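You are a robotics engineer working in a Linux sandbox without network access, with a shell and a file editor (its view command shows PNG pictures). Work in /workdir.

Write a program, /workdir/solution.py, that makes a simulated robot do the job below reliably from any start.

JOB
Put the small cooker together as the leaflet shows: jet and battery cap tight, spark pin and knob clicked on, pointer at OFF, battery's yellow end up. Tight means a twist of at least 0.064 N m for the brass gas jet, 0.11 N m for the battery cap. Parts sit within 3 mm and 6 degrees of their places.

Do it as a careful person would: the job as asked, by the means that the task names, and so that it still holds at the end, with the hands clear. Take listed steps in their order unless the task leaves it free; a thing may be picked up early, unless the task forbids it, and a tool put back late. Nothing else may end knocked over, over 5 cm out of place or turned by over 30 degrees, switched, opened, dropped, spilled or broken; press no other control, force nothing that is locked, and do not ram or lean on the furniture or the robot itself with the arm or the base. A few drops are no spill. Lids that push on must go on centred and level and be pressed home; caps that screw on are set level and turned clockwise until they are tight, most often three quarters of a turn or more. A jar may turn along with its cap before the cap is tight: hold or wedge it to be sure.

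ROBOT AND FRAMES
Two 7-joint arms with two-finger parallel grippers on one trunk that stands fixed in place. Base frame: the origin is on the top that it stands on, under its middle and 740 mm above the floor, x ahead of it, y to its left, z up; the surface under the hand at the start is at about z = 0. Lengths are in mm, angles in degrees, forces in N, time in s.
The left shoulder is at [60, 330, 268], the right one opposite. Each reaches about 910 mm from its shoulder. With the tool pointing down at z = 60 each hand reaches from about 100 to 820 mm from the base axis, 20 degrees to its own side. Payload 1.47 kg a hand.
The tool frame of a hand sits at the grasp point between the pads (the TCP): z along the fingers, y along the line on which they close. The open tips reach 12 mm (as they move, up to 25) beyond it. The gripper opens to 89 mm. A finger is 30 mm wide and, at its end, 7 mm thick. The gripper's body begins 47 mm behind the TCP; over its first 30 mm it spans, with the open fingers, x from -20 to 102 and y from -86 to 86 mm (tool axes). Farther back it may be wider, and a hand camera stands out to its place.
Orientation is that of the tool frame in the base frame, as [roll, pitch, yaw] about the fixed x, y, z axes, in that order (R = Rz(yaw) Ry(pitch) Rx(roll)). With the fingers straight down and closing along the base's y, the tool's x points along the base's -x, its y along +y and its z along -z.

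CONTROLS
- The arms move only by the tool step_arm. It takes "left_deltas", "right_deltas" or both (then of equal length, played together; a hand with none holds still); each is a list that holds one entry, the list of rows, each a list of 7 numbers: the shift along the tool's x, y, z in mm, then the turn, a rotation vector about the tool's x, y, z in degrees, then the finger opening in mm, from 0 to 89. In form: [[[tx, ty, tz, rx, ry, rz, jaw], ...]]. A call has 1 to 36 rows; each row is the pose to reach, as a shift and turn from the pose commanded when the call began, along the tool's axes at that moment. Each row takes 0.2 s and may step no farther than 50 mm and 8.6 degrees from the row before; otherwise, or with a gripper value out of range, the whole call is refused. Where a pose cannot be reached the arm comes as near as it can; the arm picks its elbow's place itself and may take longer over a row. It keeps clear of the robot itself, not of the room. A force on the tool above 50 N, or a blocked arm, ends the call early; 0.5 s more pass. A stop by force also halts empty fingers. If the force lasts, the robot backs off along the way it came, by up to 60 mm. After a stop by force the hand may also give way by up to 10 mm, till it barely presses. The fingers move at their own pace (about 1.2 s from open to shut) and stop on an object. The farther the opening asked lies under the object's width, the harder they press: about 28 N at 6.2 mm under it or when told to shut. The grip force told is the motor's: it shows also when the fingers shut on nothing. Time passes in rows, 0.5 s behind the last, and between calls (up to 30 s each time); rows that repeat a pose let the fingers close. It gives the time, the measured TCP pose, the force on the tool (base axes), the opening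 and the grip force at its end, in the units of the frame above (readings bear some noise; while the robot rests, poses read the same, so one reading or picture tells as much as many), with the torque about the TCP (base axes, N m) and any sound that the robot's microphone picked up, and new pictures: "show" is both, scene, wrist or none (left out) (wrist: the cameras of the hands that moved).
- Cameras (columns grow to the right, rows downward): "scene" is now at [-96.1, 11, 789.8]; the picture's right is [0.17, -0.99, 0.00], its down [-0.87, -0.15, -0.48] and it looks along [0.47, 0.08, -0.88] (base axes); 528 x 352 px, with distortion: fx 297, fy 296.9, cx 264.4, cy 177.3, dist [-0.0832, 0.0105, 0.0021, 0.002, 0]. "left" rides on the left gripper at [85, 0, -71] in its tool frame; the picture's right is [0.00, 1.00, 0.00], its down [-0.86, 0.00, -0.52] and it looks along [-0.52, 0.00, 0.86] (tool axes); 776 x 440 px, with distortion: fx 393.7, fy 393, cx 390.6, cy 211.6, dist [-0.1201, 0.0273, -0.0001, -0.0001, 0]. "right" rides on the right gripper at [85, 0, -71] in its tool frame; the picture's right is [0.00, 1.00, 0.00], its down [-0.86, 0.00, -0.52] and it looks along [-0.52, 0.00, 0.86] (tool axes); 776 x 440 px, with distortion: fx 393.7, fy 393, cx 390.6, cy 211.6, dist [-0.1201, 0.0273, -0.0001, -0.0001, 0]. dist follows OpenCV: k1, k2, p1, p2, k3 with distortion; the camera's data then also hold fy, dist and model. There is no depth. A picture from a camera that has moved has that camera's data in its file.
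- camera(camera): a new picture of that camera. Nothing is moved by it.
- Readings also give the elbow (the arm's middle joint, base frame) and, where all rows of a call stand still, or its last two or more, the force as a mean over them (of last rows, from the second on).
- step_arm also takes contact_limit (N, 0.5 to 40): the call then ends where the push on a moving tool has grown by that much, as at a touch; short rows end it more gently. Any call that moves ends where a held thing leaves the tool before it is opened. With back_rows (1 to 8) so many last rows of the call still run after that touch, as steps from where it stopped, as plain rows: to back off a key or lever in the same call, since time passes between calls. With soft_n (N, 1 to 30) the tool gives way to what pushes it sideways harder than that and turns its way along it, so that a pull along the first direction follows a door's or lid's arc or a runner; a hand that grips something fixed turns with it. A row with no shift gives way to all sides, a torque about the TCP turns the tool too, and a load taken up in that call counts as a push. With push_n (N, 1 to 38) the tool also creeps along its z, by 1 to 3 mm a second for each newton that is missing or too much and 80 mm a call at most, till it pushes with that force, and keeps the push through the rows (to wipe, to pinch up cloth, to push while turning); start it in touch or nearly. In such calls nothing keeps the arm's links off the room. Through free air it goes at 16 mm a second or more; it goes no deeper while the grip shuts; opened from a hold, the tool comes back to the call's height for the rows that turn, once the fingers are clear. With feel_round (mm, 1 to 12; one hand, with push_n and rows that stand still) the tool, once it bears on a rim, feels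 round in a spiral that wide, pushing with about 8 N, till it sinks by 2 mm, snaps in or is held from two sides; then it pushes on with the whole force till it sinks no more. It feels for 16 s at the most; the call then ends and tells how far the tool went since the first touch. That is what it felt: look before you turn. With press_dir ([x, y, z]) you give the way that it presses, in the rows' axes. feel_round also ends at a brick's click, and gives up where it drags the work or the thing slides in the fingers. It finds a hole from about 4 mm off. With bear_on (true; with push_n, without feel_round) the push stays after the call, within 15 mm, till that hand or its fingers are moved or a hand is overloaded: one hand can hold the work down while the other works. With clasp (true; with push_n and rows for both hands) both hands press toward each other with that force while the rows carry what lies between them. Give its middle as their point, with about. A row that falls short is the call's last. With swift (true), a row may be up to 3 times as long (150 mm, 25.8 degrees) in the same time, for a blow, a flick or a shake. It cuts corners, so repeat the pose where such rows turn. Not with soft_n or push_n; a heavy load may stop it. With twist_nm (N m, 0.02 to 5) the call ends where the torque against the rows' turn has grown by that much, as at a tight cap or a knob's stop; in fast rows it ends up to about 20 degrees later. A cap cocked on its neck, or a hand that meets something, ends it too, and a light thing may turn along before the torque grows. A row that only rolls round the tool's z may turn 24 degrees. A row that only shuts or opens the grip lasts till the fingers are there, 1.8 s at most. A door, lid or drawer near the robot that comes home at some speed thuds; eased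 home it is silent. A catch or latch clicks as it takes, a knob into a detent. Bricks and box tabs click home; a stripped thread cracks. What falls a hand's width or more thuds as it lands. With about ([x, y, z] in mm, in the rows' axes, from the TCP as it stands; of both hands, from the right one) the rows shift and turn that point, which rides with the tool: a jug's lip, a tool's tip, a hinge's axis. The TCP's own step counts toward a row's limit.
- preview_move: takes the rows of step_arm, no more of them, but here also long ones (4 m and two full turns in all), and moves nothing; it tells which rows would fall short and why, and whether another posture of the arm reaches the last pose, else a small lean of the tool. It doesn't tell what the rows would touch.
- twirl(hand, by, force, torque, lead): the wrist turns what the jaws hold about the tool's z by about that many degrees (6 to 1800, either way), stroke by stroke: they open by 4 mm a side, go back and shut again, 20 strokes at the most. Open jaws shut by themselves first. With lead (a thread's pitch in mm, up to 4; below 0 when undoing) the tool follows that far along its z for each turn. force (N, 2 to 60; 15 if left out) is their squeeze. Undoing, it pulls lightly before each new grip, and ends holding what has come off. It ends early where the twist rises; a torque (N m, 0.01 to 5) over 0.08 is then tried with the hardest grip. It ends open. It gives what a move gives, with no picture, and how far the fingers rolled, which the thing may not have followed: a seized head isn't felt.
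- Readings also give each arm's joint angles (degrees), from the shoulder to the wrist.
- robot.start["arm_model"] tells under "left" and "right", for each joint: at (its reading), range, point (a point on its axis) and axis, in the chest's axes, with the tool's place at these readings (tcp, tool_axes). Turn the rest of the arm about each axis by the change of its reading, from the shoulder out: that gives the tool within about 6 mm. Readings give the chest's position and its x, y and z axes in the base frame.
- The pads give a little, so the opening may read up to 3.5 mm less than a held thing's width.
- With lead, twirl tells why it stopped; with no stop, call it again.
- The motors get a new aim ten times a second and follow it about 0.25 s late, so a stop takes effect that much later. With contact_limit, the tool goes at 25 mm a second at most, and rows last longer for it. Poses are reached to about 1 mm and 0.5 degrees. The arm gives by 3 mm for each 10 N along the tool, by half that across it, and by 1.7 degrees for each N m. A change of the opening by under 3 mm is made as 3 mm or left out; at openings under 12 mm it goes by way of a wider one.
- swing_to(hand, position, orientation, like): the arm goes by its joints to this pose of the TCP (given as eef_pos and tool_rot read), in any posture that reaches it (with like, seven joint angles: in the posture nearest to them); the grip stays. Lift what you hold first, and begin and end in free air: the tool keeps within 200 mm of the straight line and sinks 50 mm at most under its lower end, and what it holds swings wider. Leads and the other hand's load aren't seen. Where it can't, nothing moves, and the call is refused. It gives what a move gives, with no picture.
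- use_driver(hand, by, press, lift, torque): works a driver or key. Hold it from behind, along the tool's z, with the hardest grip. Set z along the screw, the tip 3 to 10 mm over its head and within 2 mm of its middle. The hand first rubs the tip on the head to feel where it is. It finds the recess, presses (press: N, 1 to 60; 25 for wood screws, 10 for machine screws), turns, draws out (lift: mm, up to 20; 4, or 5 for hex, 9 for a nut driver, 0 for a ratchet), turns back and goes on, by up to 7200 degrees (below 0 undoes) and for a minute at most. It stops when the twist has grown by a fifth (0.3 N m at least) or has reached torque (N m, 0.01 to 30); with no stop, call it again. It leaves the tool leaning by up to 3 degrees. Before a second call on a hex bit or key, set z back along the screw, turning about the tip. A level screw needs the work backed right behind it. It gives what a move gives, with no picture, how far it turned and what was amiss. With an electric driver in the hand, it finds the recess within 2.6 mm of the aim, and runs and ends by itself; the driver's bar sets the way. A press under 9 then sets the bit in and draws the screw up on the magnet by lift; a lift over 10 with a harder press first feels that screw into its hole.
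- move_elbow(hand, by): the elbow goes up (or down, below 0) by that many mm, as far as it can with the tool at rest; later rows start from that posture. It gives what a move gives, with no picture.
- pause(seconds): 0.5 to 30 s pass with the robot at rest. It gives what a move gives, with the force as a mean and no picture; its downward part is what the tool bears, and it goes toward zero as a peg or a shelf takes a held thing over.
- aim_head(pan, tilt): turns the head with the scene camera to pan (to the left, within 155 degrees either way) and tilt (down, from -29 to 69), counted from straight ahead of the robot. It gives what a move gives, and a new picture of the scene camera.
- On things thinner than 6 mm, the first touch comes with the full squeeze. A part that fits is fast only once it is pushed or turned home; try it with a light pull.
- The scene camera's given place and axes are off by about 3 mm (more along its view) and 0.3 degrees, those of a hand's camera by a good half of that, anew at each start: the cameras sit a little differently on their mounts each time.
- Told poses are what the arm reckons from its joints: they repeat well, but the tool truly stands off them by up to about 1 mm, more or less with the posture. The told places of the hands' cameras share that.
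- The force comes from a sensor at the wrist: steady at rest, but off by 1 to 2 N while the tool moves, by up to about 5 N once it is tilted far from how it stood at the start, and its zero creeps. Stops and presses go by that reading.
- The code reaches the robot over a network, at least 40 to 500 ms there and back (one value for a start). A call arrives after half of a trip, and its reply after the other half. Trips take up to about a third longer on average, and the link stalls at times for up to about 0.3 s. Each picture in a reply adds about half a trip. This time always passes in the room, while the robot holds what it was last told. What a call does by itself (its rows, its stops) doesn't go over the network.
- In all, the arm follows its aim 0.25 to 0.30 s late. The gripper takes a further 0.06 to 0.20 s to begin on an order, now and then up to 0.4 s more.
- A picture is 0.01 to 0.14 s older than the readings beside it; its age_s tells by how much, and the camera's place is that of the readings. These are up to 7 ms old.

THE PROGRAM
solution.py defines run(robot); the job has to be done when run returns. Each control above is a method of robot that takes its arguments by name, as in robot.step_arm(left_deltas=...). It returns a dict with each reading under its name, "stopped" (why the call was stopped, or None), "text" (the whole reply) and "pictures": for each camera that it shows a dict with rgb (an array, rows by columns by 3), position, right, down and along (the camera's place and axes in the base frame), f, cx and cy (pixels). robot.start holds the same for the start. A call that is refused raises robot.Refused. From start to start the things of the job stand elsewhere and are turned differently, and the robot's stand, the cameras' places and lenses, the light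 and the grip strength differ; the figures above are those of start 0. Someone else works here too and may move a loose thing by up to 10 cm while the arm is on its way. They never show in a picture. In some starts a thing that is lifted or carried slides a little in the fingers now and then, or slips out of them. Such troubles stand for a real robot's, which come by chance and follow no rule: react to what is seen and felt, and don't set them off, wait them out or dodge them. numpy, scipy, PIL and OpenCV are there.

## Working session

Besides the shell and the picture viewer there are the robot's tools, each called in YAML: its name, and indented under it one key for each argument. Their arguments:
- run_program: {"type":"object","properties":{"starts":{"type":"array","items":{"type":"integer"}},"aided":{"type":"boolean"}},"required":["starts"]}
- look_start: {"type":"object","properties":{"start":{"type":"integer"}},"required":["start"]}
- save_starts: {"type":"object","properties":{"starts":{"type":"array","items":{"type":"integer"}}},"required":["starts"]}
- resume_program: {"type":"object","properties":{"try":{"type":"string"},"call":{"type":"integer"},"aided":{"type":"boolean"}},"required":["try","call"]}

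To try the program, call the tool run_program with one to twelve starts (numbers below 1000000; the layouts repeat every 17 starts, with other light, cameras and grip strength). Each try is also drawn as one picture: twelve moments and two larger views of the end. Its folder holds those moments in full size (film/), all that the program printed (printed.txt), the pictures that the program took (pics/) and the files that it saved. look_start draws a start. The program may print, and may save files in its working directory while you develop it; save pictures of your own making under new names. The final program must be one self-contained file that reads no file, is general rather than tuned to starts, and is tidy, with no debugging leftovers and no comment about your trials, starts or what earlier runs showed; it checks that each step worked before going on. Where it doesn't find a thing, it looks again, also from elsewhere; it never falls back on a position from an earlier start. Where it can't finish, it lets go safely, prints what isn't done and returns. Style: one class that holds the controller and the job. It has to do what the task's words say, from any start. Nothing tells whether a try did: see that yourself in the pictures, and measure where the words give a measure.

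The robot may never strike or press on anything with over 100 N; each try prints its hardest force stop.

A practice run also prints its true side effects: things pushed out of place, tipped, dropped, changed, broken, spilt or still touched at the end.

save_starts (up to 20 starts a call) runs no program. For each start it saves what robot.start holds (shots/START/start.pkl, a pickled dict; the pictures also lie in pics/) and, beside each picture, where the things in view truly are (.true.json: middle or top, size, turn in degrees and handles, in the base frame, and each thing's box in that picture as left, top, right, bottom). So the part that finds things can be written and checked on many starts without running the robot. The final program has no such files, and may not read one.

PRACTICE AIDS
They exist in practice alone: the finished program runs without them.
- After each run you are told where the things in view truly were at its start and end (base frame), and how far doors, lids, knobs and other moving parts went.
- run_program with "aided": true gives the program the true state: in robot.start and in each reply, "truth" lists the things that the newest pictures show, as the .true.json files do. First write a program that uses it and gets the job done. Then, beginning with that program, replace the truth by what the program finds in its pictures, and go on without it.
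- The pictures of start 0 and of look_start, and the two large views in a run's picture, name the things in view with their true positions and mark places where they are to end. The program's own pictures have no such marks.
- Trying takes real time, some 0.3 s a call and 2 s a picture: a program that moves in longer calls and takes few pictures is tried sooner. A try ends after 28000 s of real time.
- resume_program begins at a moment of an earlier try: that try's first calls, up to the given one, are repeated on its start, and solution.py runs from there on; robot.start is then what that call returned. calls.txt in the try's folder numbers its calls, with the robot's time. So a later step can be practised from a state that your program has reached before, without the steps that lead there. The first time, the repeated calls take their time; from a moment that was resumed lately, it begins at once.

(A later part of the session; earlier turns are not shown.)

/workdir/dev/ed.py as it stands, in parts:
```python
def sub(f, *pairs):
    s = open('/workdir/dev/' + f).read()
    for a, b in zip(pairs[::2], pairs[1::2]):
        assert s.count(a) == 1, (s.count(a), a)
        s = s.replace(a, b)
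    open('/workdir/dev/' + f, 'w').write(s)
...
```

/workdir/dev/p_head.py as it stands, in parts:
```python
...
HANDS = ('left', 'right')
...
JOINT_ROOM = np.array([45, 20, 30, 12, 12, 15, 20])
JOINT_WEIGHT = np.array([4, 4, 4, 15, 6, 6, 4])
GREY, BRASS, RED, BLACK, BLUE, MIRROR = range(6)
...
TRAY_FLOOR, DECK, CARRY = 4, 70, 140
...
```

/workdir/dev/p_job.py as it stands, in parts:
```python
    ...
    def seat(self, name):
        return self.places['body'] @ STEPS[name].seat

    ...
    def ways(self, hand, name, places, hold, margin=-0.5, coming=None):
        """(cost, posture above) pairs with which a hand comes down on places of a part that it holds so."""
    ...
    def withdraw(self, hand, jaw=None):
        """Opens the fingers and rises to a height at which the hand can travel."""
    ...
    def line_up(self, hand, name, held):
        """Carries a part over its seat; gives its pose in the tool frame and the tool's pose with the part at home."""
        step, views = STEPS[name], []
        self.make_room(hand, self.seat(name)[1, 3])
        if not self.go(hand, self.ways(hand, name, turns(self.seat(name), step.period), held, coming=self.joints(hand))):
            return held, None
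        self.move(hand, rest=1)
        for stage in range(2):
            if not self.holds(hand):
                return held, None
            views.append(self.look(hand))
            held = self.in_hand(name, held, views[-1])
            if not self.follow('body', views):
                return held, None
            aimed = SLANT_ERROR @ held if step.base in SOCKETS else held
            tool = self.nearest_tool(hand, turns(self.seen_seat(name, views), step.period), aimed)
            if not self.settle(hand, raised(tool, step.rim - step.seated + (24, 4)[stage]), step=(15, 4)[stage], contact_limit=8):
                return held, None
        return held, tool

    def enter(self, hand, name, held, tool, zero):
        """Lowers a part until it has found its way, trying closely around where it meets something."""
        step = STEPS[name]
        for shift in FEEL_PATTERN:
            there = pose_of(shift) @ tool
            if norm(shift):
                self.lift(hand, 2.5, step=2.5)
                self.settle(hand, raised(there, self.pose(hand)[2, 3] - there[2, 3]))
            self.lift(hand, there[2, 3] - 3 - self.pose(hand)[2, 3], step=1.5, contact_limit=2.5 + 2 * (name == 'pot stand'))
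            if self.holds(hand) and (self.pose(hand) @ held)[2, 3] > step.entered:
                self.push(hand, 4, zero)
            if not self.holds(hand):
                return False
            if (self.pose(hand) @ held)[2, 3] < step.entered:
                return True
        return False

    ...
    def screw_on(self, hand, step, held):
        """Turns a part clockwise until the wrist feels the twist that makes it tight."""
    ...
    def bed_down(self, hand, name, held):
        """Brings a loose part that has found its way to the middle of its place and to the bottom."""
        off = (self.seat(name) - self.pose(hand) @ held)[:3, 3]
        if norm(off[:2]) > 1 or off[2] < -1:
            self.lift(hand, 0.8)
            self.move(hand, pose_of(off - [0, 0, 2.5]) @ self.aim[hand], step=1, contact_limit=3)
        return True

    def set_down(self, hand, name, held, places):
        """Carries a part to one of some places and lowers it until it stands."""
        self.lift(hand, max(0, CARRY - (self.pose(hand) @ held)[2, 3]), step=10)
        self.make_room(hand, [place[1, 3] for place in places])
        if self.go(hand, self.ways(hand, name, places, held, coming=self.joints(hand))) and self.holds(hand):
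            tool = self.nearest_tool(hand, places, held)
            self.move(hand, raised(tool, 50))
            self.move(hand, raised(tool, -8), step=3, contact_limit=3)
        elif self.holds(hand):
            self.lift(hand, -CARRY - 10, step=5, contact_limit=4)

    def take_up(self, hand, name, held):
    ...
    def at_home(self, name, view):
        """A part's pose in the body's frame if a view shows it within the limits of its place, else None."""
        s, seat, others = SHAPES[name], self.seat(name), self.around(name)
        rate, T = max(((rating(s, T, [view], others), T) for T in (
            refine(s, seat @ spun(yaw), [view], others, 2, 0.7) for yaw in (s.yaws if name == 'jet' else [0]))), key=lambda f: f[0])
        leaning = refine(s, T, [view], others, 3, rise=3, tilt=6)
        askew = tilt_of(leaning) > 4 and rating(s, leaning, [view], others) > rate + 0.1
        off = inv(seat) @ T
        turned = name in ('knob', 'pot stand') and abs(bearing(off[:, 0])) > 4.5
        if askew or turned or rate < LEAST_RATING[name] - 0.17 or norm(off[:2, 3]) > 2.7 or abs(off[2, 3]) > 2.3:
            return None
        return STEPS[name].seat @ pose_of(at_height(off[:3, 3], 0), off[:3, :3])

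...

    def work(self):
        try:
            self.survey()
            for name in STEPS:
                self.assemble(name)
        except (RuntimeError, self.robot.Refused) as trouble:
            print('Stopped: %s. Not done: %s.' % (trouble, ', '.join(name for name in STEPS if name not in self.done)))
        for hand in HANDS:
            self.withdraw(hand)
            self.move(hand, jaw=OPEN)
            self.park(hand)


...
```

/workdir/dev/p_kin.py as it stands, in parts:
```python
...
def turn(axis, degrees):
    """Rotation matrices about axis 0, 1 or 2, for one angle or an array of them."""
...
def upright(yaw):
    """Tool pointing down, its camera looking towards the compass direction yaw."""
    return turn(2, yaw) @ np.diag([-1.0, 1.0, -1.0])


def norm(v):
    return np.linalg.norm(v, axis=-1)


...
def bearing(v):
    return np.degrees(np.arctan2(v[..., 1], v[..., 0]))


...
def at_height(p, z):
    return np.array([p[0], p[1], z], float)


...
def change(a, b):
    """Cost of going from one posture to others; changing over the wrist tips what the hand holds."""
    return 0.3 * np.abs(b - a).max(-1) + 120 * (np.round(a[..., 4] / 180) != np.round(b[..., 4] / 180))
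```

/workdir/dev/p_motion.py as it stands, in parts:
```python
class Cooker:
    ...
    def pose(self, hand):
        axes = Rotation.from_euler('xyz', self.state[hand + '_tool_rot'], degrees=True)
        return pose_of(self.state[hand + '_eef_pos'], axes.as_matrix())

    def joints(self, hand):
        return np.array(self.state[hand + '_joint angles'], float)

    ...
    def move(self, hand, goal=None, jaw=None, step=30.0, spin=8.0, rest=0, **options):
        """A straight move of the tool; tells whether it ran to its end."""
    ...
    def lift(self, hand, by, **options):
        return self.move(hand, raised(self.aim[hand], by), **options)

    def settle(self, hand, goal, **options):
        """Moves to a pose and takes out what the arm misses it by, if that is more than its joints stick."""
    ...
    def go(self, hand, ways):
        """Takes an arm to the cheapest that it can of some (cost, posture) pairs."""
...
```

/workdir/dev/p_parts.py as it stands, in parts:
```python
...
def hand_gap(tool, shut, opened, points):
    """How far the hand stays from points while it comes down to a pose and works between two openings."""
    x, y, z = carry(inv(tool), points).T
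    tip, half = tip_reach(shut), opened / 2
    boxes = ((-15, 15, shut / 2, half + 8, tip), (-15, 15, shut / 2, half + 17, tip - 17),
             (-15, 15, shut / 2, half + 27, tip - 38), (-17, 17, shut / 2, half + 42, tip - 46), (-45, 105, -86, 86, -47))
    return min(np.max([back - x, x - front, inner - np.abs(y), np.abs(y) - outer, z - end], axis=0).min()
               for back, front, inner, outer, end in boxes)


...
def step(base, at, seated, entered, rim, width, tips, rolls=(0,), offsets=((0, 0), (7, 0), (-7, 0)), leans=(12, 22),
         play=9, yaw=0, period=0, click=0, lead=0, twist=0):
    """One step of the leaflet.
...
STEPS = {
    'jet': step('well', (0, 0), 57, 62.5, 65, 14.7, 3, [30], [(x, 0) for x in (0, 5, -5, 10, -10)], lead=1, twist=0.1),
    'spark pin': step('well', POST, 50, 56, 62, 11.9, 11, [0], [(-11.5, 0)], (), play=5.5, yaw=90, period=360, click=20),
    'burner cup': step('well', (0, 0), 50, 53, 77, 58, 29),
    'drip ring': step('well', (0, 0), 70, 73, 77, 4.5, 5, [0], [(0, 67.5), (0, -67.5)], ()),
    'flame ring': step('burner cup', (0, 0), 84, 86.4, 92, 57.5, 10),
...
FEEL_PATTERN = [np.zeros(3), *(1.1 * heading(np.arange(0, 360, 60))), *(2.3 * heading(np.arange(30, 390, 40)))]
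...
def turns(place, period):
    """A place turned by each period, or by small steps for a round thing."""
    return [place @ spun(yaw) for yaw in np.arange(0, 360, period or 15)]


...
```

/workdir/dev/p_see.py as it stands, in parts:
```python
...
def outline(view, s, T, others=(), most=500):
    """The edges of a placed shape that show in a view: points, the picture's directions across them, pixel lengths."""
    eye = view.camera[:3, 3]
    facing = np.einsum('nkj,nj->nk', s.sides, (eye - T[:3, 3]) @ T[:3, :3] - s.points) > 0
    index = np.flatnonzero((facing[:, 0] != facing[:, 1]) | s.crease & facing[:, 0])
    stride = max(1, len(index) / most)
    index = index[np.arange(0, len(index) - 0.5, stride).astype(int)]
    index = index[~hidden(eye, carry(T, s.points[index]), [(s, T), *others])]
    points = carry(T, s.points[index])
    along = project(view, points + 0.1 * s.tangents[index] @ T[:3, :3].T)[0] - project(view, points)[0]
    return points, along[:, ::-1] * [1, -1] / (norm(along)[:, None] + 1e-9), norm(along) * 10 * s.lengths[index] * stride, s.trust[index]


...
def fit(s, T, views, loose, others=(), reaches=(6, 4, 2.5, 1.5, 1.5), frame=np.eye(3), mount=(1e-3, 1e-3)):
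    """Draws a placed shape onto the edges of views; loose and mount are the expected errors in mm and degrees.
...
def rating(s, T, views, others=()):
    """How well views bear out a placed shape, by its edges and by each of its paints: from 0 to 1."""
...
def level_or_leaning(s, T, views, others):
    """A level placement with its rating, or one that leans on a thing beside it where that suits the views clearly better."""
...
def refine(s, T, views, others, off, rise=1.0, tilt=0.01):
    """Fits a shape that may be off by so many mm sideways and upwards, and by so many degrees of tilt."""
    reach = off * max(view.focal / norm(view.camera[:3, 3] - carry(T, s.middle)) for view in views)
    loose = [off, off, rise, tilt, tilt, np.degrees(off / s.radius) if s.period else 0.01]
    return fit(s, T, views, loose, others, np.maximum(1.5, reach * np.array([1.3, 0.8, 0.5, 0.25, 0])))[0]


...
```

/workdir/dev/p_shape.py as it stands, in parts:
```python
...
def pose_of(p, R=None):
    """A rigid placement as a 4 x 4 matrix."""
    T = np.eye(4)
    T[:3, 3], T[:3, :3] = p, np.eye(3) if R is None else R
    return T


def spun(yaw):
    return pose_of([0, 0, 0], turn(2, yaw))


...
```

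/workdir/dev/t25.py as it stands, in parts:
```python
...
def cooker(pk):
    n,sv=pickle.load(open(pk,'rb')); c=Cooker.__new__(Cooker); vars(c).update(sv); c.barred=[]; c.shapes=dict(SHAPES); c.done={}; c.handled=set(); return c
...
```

```bash
cd /workdir/dev; for f in p_head.py p_kin.py p_shape.py p_parts.py p_see.py p_motion.py p_job.py; do awk -v f=$f 'length>120{print f":"FNR": "$0}' $f; done; python3 -c "import black" 2>&1 | tail -1
```

```text
p_head.py:26: SURVEY = [(x, y, 420) for y, row in ((480, (220, 400)), (190, (400, 230)), (-380, (230, 400)), (-90, (400, 230))) for x in row]
p_parts.py:6:     cuts = ((0, 0, 0), (0, 15, 7.5), (17, 15, 8.5), (17.5, 15, 13), (38, 15, 17), (50, 17, 27), (66, 17, 42), (66, 0, 0))
p_parts.py:16:              (-15, 15, shut / 2, half + 27, tip - 38), (-17, 17, shut / 2, half + 42, tip - 46), (-45, 105, -86, 86, -47))
p_parts.py:35: TRAY = shape(loft(rings([(15, 0), (15, 13.7), (14, 13.7), (14, TRAY_FLOOR)], corners=16, spread=(109.7, 134.7)), MIRROR, 4), period=180)
p_parts.py:48:         lathe([(48.9, 0), (70.2, 0), (70.2, 11.5), (68.7, 11.5), (68.7, 1), (50.7, 1), (50.7, 11.5), (48.9, 11.5)], corners=72)),
p_parts.py:60:         lathe([(0, 0), (10, 0), (10, 7), (18.8, 7), (19.25, 13.8), (18.8, 15.1), (17.5, 16), (15, 16.5), (0, 17.5)], BLACK)),
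p_parts.py:79: LEAST_RATING = dict.fromkeys(SHAPES, 0.42) | {'body': 0.3, 'spark pin': 0.38, 'battery': 0.35, 'tray': 0.55, 'other tray': 0.55, 'crown': 0.54, 'battery cap': 0.51}
p_parts.py:95:     tools += [(20 * lean, pose_of([-7, 0, tips - 1], upright(0) @ turn(1, -lean)) @ pose_of([-14, 0, -reach])) for lean in leans]
p_parts.py:97:     return SimpleNamespace(base=base, seat=pose_of([*at, seated], turn(2, yaw)), seated=seated, entered=entered, rim=rim,
p_parts.py:103:     'spark pin': step('well', POST, 50, 56, 62, 11.9, 11, [0], [(-11.5, 0)], (), play=5.5, yaw=90, period=360, click=20),
p_parts.py:136:         lying.other_holds += [(300 + 8 * abs(y), hold) for y in (0, 11, -11) for hold in holds(s.height / 2, s.height, 90, y)]
p_see.py:92:     return points, along[:, ::-1] * [1, -1] / (norm(along)[:, None] + 1e-9), norm(along) * 10 * s.lengths[index] * stride, s.trust[index]
p_see.py:131:     spread = np.r_[loose[:3], np.radians(loose[3:]), [mount[0]] * 3, [np.radians(mount[1])] * 3, [0.25] * 3 * len(views)]
p_see.py:262:             found.append(level_or_leaning(s, refine(s, T, views, others, step / 2 if s.core is s else s.step), views, others))
p_see.py:267:     """A level placement with its rating, or one that leans on a thing beside it where that suits the views clearly better."""
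p_see.py:289:     placings = [pose_of([0, 0, 0], tool[:3, :3]) @ pivot @ pose_of([0, 0, 0], turn(1, lean)) @ inv(pivot) @ held for lean in range(-18, 19, 3)]
p_see.py:293:     guesses = [kept] + [fit(s, T, [view], [0.4, 0.2, 0.8, 0.5, 1.5, 0.5], frame=tool[:3, :3], reaches=(5, 3, 2, 1.5))[0] for T in slid]
p_motion.py:114:             unfit |= (norm((p - tool[:3, 3])[..., :2]) < 25) & (np.sum(R * tool[:3, :3], axis=(-2, -1)) > 2.97) & (flipped == flip)
p_motion.py:115:         return (sideways + 90 * flipped + 5 * np.maximum(0, 450 - elbow[..., 2]) + 2 * np.maximum(0, np.abs(q[..., 2]) - 80)
p_motion.py:116:                 + np.maximum(0, JOINT_ROOM - room) @ JOINT_WEIGHT + np.maximum(0, across - 50) + 3 * np.maximum(0, across - 220)
p_motion.py:183:                 whole = self.call('swing_to', hand=hand, position=p[-1].tolist(), orientation=angles.tolist(), like=b.tolist())
p_job.py:21:             tools = [pose_of([x, y, z], turn(2, yaw) @ DOWNWARD) @ inv(self.mounts[hand]) for yaw in (0, 25, -25, 90, -90, 180)]
p_job.py:29:             tools = [pose_of(at_height(spot - back * heading(yaw), 180), upright(yaw)) for back in (35, 100) for yaw in yaws]
p_job.py:64:         rivals = [rival for kin in LOOKALIKES if name in kin for rival in kin if rival != name and rival not in self.done]
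p_job.py:95:         """Looks for a thing: closely at the spots that hint at it, then again all over the table, then from closer by."""
p_job.py:103:                     self.hints[name] = [hint for hint in self.hints[name] if name in self.places or norm((hint[1] - spot)[:2]) > 30]
p_job.py:137:                 body, shift = fit(s, body, views, [5, 5, 0.2, 0.2, 0.2, 2], reaches=(12, 8, 6, 4, 2.5, 1.5, 1.5), mount=(2.5, 0.25))
p_job.py:199:         """The hand, hold and ways down that suit best both for taking a part and for putting it to one of some goals."""
p_job.py:207:                     takes = [(cost + extra + np.min(costs + change(q, ends)) + change(self.joints(hand), q) / 3, q) for cost, q in takes]
p_job.py:212:         """A plan that takes a part to its seat or else stands it up or moves it aside, and the places in the latter cases."""
p_job.py:218:             plan, aside, holds = self.plan(name, step.holds, turns(self.seat(name), step.period), margin), None, step.holds
p_job.py:234:         return min(places @ inv(hold), key=lambda tool: np.abs((above(tool, hold) - self.aim[hand]) * [60, 60, 60, 1]).sum())
p_job.py:270:                 arrived = norm((tool - self.pose(hand))[:2, 3]) < 1.2 or self.settle(hand, tool, step=2, contact_limit=6)
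p_job.py:318:         if not self.go(hand, self.ways(hand, name, turns(self.seat(name), step.period), held, coming=self.joints(hand))):
p_job.py:330:             if not self.settle(hand, raised(tool, step.rim - step.seated + (24, 4)[stage]), step=(15, 4)[stage], contact_limit=8):
p_job.py:342:             self.lift(hand, there[2, 3] - 3 - self.pose(hand)[2, 3], step=1.5, contact_limit=2.5 + 2 * (name == 'pot stand'))
p_job.py:365:         centred = pose_of(at_height(part[:3, 3], part[2, 3] + step.holds[0][1][2, 3]), upright(bearing(-self.aim[hand][:, 0])))
p_job.py:440:                 return bool(step.click) or (self.screw_on(hand, step, held) if step.lead else self.bed_down(hand, name, held))
p_job.py:452:             refine(s, seat @ spun(yaw), [view], others, 2, 0.7) for yaw in (s.yaws if name == 'jet' else [0]))), key=lambda f: f[0])
ModuleNotFoundError: No module named 'black'
```

```bash
cd /workdir/dev; mkdir -p bak41; cp p_*.py debug.py bak41/; ./mk final; cp ../solution.py /tmp/before.py; cat > /tmp/e.py <<'EOF'
import sys,re; sys.path.insert(0,'/workdir/dev')
from ed import *
def brk(f, at, indent):
    """break the line at the marker | within 'at'"""
    a,b=at.split('¦'); sub(f, a+' '+b if not a.endswith(('(','[')) else a+b, a+'\n'+' '*indent+b)
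brk('p_head.py', "(-90, (400, 230)))¦for x in row]", 10)
brk('p_parts.py', "(17.5, 15, 13),¦(38, 15, 17)", 12)
sub('p_parts.py', """    boxes = ((-15, 15, shut / 2, half + 8, tip), (-15, 15, shut / 2, half + 17, tip - 17),
             (-15, 15, shut / 2, half + 27, tip - 38), (-17, 17, shut / 2, half + 42, tip - 46), (-45, 105, -86, 86, -47))
""", """    boxes = ((-15, 15, shut / 2, half + 8, tip), (-15, 15, shut / 2, half + 17, tip - 17),
             (-15, 15, shut / 2, half + 27, tip - 38), (-17, 17, shut / 2, half + 42, tip - 46),
             (-45, 105, -86, 86, -47))
""")
brk('p_parts.py', "corners=16, spread=(109.7, 134.7)),¦MIRROR, 4)", 18)
brk('p_parts.py', "(50.7, 11.5), (48.9, 11.5)],¦corners=72", 14)
brk('p_parts.py', "(15, 16.5), (0, 17.5)],¦BLACK", 14)
sub('p_parts.py', "{'body': 0.3, 'spark pin': 0.38, 'battery': 0.35, 'tray': 0.55, 'other tray': 0.55, 'crown': 0.54, 'battery cap': 0.51}",
 "{\n    'body': 0.3, 'spark pin': 0.38, 'battery': 0.35, 'tray': 0.55, 'other tray': 0.55, 'crown': 0.54,\n    'battery cap': 0.51}")
brk('p_parts.py', "@ pose_of([-14, 0, -reach]))¦for lean in leans]", 14)
sub('p_parts.py', """    return SimpleNamespace(base=base, seat=pose_of([*at, seated], turn(2, yaw)), seated=seated, entered=entered, rim=rim,
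                           width=width, play=play, holds=holds, period=period, click=click, lead=lead, twist=twist)
""", """    return SimpleNamespace(
        base=base, seat=pose_of([*at, seated], turn(2, yaw)), seated=seated, entered=entered, rim=rim,
        width=width, play=play, holds=holds, period=period, click=click, lead=lead, twist=twist)
""")
brk('p_parts.py', "[(-11.5, 0)], (),¦play=5.5", 22)
brk('p_parts.py', "for y in (0, 11, -11)¦for hold in holds(s.height / 2", 30)
sub('p_see.py', """    return points, along[:, ::-1] * [1, -1] / (norm(along)[:, None] + 1e-9), norm(along) * 10 * s.lengths[index] * stride, s.trust[index]
""", """    across = along[:, ::-1] * [1, -1] / (norm(along)[:, None] + 1e-9)
    return points, across, norm(along) * 10 * s.lengths[index] * stride, s.trust[index]
""", '''"""The edges of a placed shape that show in a view: points, the picture's directions across them, pixel lengths."""''',
 '''"""The edges of a placed shape that show in a view: points, directions across them, pixel lengths and trust."""''')
brk('p_see.py', "[np.radians(mount[1])] * 3,¦[0.25] * 3", 19)
sub('p_see.py', """            found.append(level_or_leaning(s, refine(s, T, views, others, step / 2 if s.core is s else s.step), views, others))
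""", """            T = refine(s, T, views, others, step / 2 if s.core is s else s.step)
            found.append(level_or_leaning(s, T, views, others))
""", "or one that leans on a thing beside it where that suits the views clearly better.", "or one that leans on a thing beside it if that suits clearly better.")
brk('p_see.py', "@ inv(pivot) @ held¦for lean in range", 16)
sub('p_see.py', """    guesses = [kept] + [fit(s, T, [view], [0.4, 0.2, 0.8, 0.5, 1.5, 0.5], frame=tool[:3, :3], reaches=(5, 3, 2, 1.5))[0] for T in slid]
""", """    loose = [0.4, 0.2, 0.8, 0.5, 1.5, 0.5]
    guesses = [kept] + [fit(s, T, [view], loose, frame=tool[:3, :3], reaches=(5, 3, 2, 1.5))[0] for T in slid]
""")
sub('p_motion.py', """            unfit |= (norm((p - tool[:3, 3])[..., :2]) < 25) & (np.sum(R * tool[:3, :3], axis=(-2, -1)) > 2.97) & (flipped == flip)
        return (sideways + 90 * flipped + 5 * np.maximum(0, 450 - elbow[..., 2]) + 2 * np.maximum(0, np.abs(q[..., 2]) - 80)
                + np.maximum(0, JOINT_ROOM - room) @ JOINT_WEIGHT + np.maximum(0, across - 50) + 3 * np.maximum(0, across - 220)
""", """            alike = (np.sum(R * tool[:3, :3], axis=(-2, -1)) > 2.97) & (flipped == flip)
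            unfit |= alike & (norm((p - tool[:3, 3])[..., :2]) < 25)
        return (sideways + 90 * flipped + 5 * np.maximum(0, 450 - elbow[..., 2])
                + 2 * np.maximum(0, np.abs(q[..., 2]) - 80) + np.maximum(0, JOINT_ROOM - room) @ JOINT_WEIGHT
                + np.maximum(0, across - 50) + 3 * np.maximum(0, across - 220)
""")
brk('p_motion.py', "position=p[-1].tolist(),¦orientation=", 34)
brk('p_job.py', "@ inv(self.mounts[hand])¦for yaw in (0, 25", 21)
brk('p_job.py', "180), upright(yaw))¦for back in", 21)
brk('p_job.py', "for rival in kin¦if rival != name", 18)
sub('p_job.py', "closely at the spots that hint at it, then again all over the table, then from closer by.", "closely where there are hints of it, again all over the table, then from closer by.",
 "that suit best both for taking a part and for putting it to one of some goals.", "that suit best for taking a part and putting it to one of some goals.",
 "A plan that takes a part to its seat or else stands it up or moves it aside, and the places in the latter cases.", "A plan that takes a part to its seat, or else a plan and places for standing it up or moving it aside.")
brk('p_job.py', "for hint in self.hints[name]¦if name in self.places or", 40)
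brk('p_job.py', "[5, 5, 0.2, 0.2, 0.2, 2],¦reaches=(12", 34)
brk('p_job.py', "change(self.joints(hand), q) / 3, q)¦for cost, q in takes]", 29)
sub('p_job.py', """            plan, aside, holds = self.plan(name, step.holds, turns(self.seat(name), step.period), margin), None, step.holds
""", """            seats = turns(self.seat(name), step.period)
            plan, aside, holds = self.plan(name, step.holds, seats, margin), None, step.holds
""")
brk('p_job.py', "return min(places @ inv(hold),¦key=lambda", 19)
sub('p_job.py', """                arrived = norm((tool - self.pose(hand))[:2, 3]) < 1.2 or self.settle(hand, tool, step=2, contact_limit=6)
""", """                arrived = norm((tool - self.pose(hand))[:2, 3]) < 1.2
                arrived = arrived or self.settle(hand, tool, step=2, contact_limit=6)
""", """        if not self.go(hand, self.ways(hand, name, turns(self.seat(name), step.period), held, coming=self.joints(hand))):
""", """        seats = turns(self.seat(name), step.period)
        if not self.go(hand, self.ways(hand, name, seats, held, coming=self.joints(hand))):
""", """        for stage in range(2):
            if not self.holds(hand):""", """        for over_rim, pace in ((24, 15), (4, 4)):
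            if not self.holds(hand):""",
"""step.rim - step.seated + (24, 4)[stage]), step=(15, 4)[stage], contact_limit=8):""", """step.rim - step.seated + over_rim), step=pace, contact_limit=8):""",
"""        step = STEPS[name]
        for shift in FEEL_PATTERN:""", """        step, touch = STEPS[name], 4.5 if name == 'pot stand' else 2.5
        for shift in FEEL_PATTERN:""", "contact_limit=2.5 + 2 * (name == 'pot stand'))", "contact_limit=touch)",
"""        centred = pose_of(at_height(part[:3, 3], part[2, 3] + step.holds[0][1][2, 3]), upright(bearing(-self.aim[hand][:, 0])))
""", """        middle = at_height(part[:3, 3], part[2, 3] + step.holds[0][1][2, 3])
        centred = pose_of(middle, upright(bearing(-self.aim[hand][:, 0])))
""", """                return bool(step.click) or (self.screw_on(hand, step, held) if step.lead else self.bed_down(hand, name, held))
""", """                if step.lead:
                    return self.screw_on(hand, step, held)
                if not step.click:
                    self.bed_down(hand, name, held)
                return True
""", """            self.move(hand, pose_of(off - [0, 0, 2.5]) @ self.aim[hand], step=1, contact_limit=3)
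        return True
""", """            self.move(hand, pose_of(off - [0, 0, 2.5]) @ self.aim[hand], step=1, contact_limit=3)
""", """        rate, T = max(((rating(s, T, [view], others), T) for T in (
            refine(s, seat @ spun(yaw), [view], others, 2, 0.7) for yaw in (s.yaws if name == 'jet' else [0]))), key=lambda f: f[0])
""", """        fits = [refine(s, seat @ spun(yaw), [view], others, 2, 0.7) for yaw in (s.yaws if name == 'jet' else [0])]
        rate, T = max(((rating(s, T, [view], others), T) for T in fits), key=lambda f: f[0])
""")
# a safe ending
sub('p_job.py', """        elif self.holds(hand):
            self.lift(hand, -CARRY - 10, step=5, contact_limit=4)
""", """        else:
            self.lower(hand)
""", """    def set_down(self, hand, name, held, places):
""", '''    def lower(self, hand):
        """Lowers what a hand holds, if anything, straight down until it stands."""
        if self.jaw[hand] == 0 and self.holds(hand):
            self.lift(hand, -self.pose(hand)[2, 3], step=5, contact_limit=4)

    def set_down(self, hand, name, held, places):
''', """        except (RuntimeError, self.robot.Refused) as trouble:
            print('Stopped: %s. Not done: %s.' % (trouble, ', '.join(name for name in STEPS if name not in self.done)))
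        for hand in HANDS:
            self.withdraw(hand)
""", """        except (RuntimeError, ValueError, self.robot.Refused) as trouble:
            print('Stopped: %s. Not done: %s.' % (trouble, ', '.join(name for name in STEPS if name not in self.done)))
        for hand in HANDS:
            if self.jaw[hand] == 0:
                self.lower(hand)
                self.withdraw(hand, self.held_width + 9)
        for hand in HANDS:
            self.withdraw(hand)
""", """    def work(self):
""", '''    def work(self):
        """The whole job; it ends with both hands empty and clear of the cooker."""
''')
s=open('/workdir/dev/p_head.py').read()
open('/workdir/dev/p_head.py','w').write('''"""Puts the small cooker together in the order of its leaflet.

The hand cameras find each thing by fitting its shape to their pictures. Each part is gripped, lined up over its seat
by sight and lowered by feel, then clicked on or screwed tight if it needs that, and looked at before the next step.
Lengths are in mm, angles in degrees, forces in N and torques in N m.
"""
'''+s.rstrip('\n')+'\n\n\n')
for f in ('p_kin.py','p_shape.py','p_parts.py','p_see.py','p_motion.py','p_job.py'):
    s=open('/workdir/dev/'+f).read().strip('\n'); s=re.sub(r'\n{4,}','\n\n\n',s)
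    open('/workdir/dev/'+f,'w').write(s+{'p_motion.py':'\n\n','p_job.py':'\n'}.get(f,'\n\n\n'))
EOF
python3 /tmp/e.py && ./mk final && awk 'length>120{print FNR": "$0}' ../solution.py; wc ../solution.py; grep -n -B4 -A2 "^# -----" ../solution.py | cut -c1-90 | head -60
```

```text
 1519 10244 78837 ../solution.py
34-CLOSE_LOOKS = [(x, y, 290) for y in range(-560, 700, 190) for x in (250, 420)]
35-DOWNWARD = np.array([[0, 1, 0], [1, 0, 0], [0, 0, -1]], float)
36-
37-
38:# ---------------------------------------------------------------- geometry
39-
40-def turn(axis, degrees):
--
81-    """How far the finger tips stand beyond the TCP at an opening."""
82-    return np.sqrt(55.0 ** 2 - (width / 2 - 9) ** 2) - 30
83-
84-
85:# ---------------------------------------------------------------- arm kinematics
86-
87-def arm_model(start, hand):
--
143-    """Cost of going from one posture to others; changing over the wrist tips what the
144-    return 0.3 * np.abs(b - a).max(-1) + 120 * (np.round(a[..., 4] / 180) != np.round(
145-
146-
147:# ---------------------------------------------------------------- shapes
148-
149-def pose_of(p, R=None):
--
248-    return min(np.max([back - x, x - front, inner - np.abs(y), np.abs(y) - outer, z - 
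249-               for back, front, inner, outer, end in boxes)
250-
251-
252:# ---------------------------------------------------------------- the cooker
253-
254-# The body's frame has its origin under the middle of the well; OFF lies towards its y
--
404-    """A tool's pose drawn back so far that the part that it holds so can be carried."
405-    return drawn_back(tool, max(70, CARRY - (tool @ hold)[2, 3]) + 60 * (1 + tool[2, 2
406-
407-
408:# ---------------------------------------------------------------- pictures
409-
410-def make_view(picture, hand, tool, mount, width):
```

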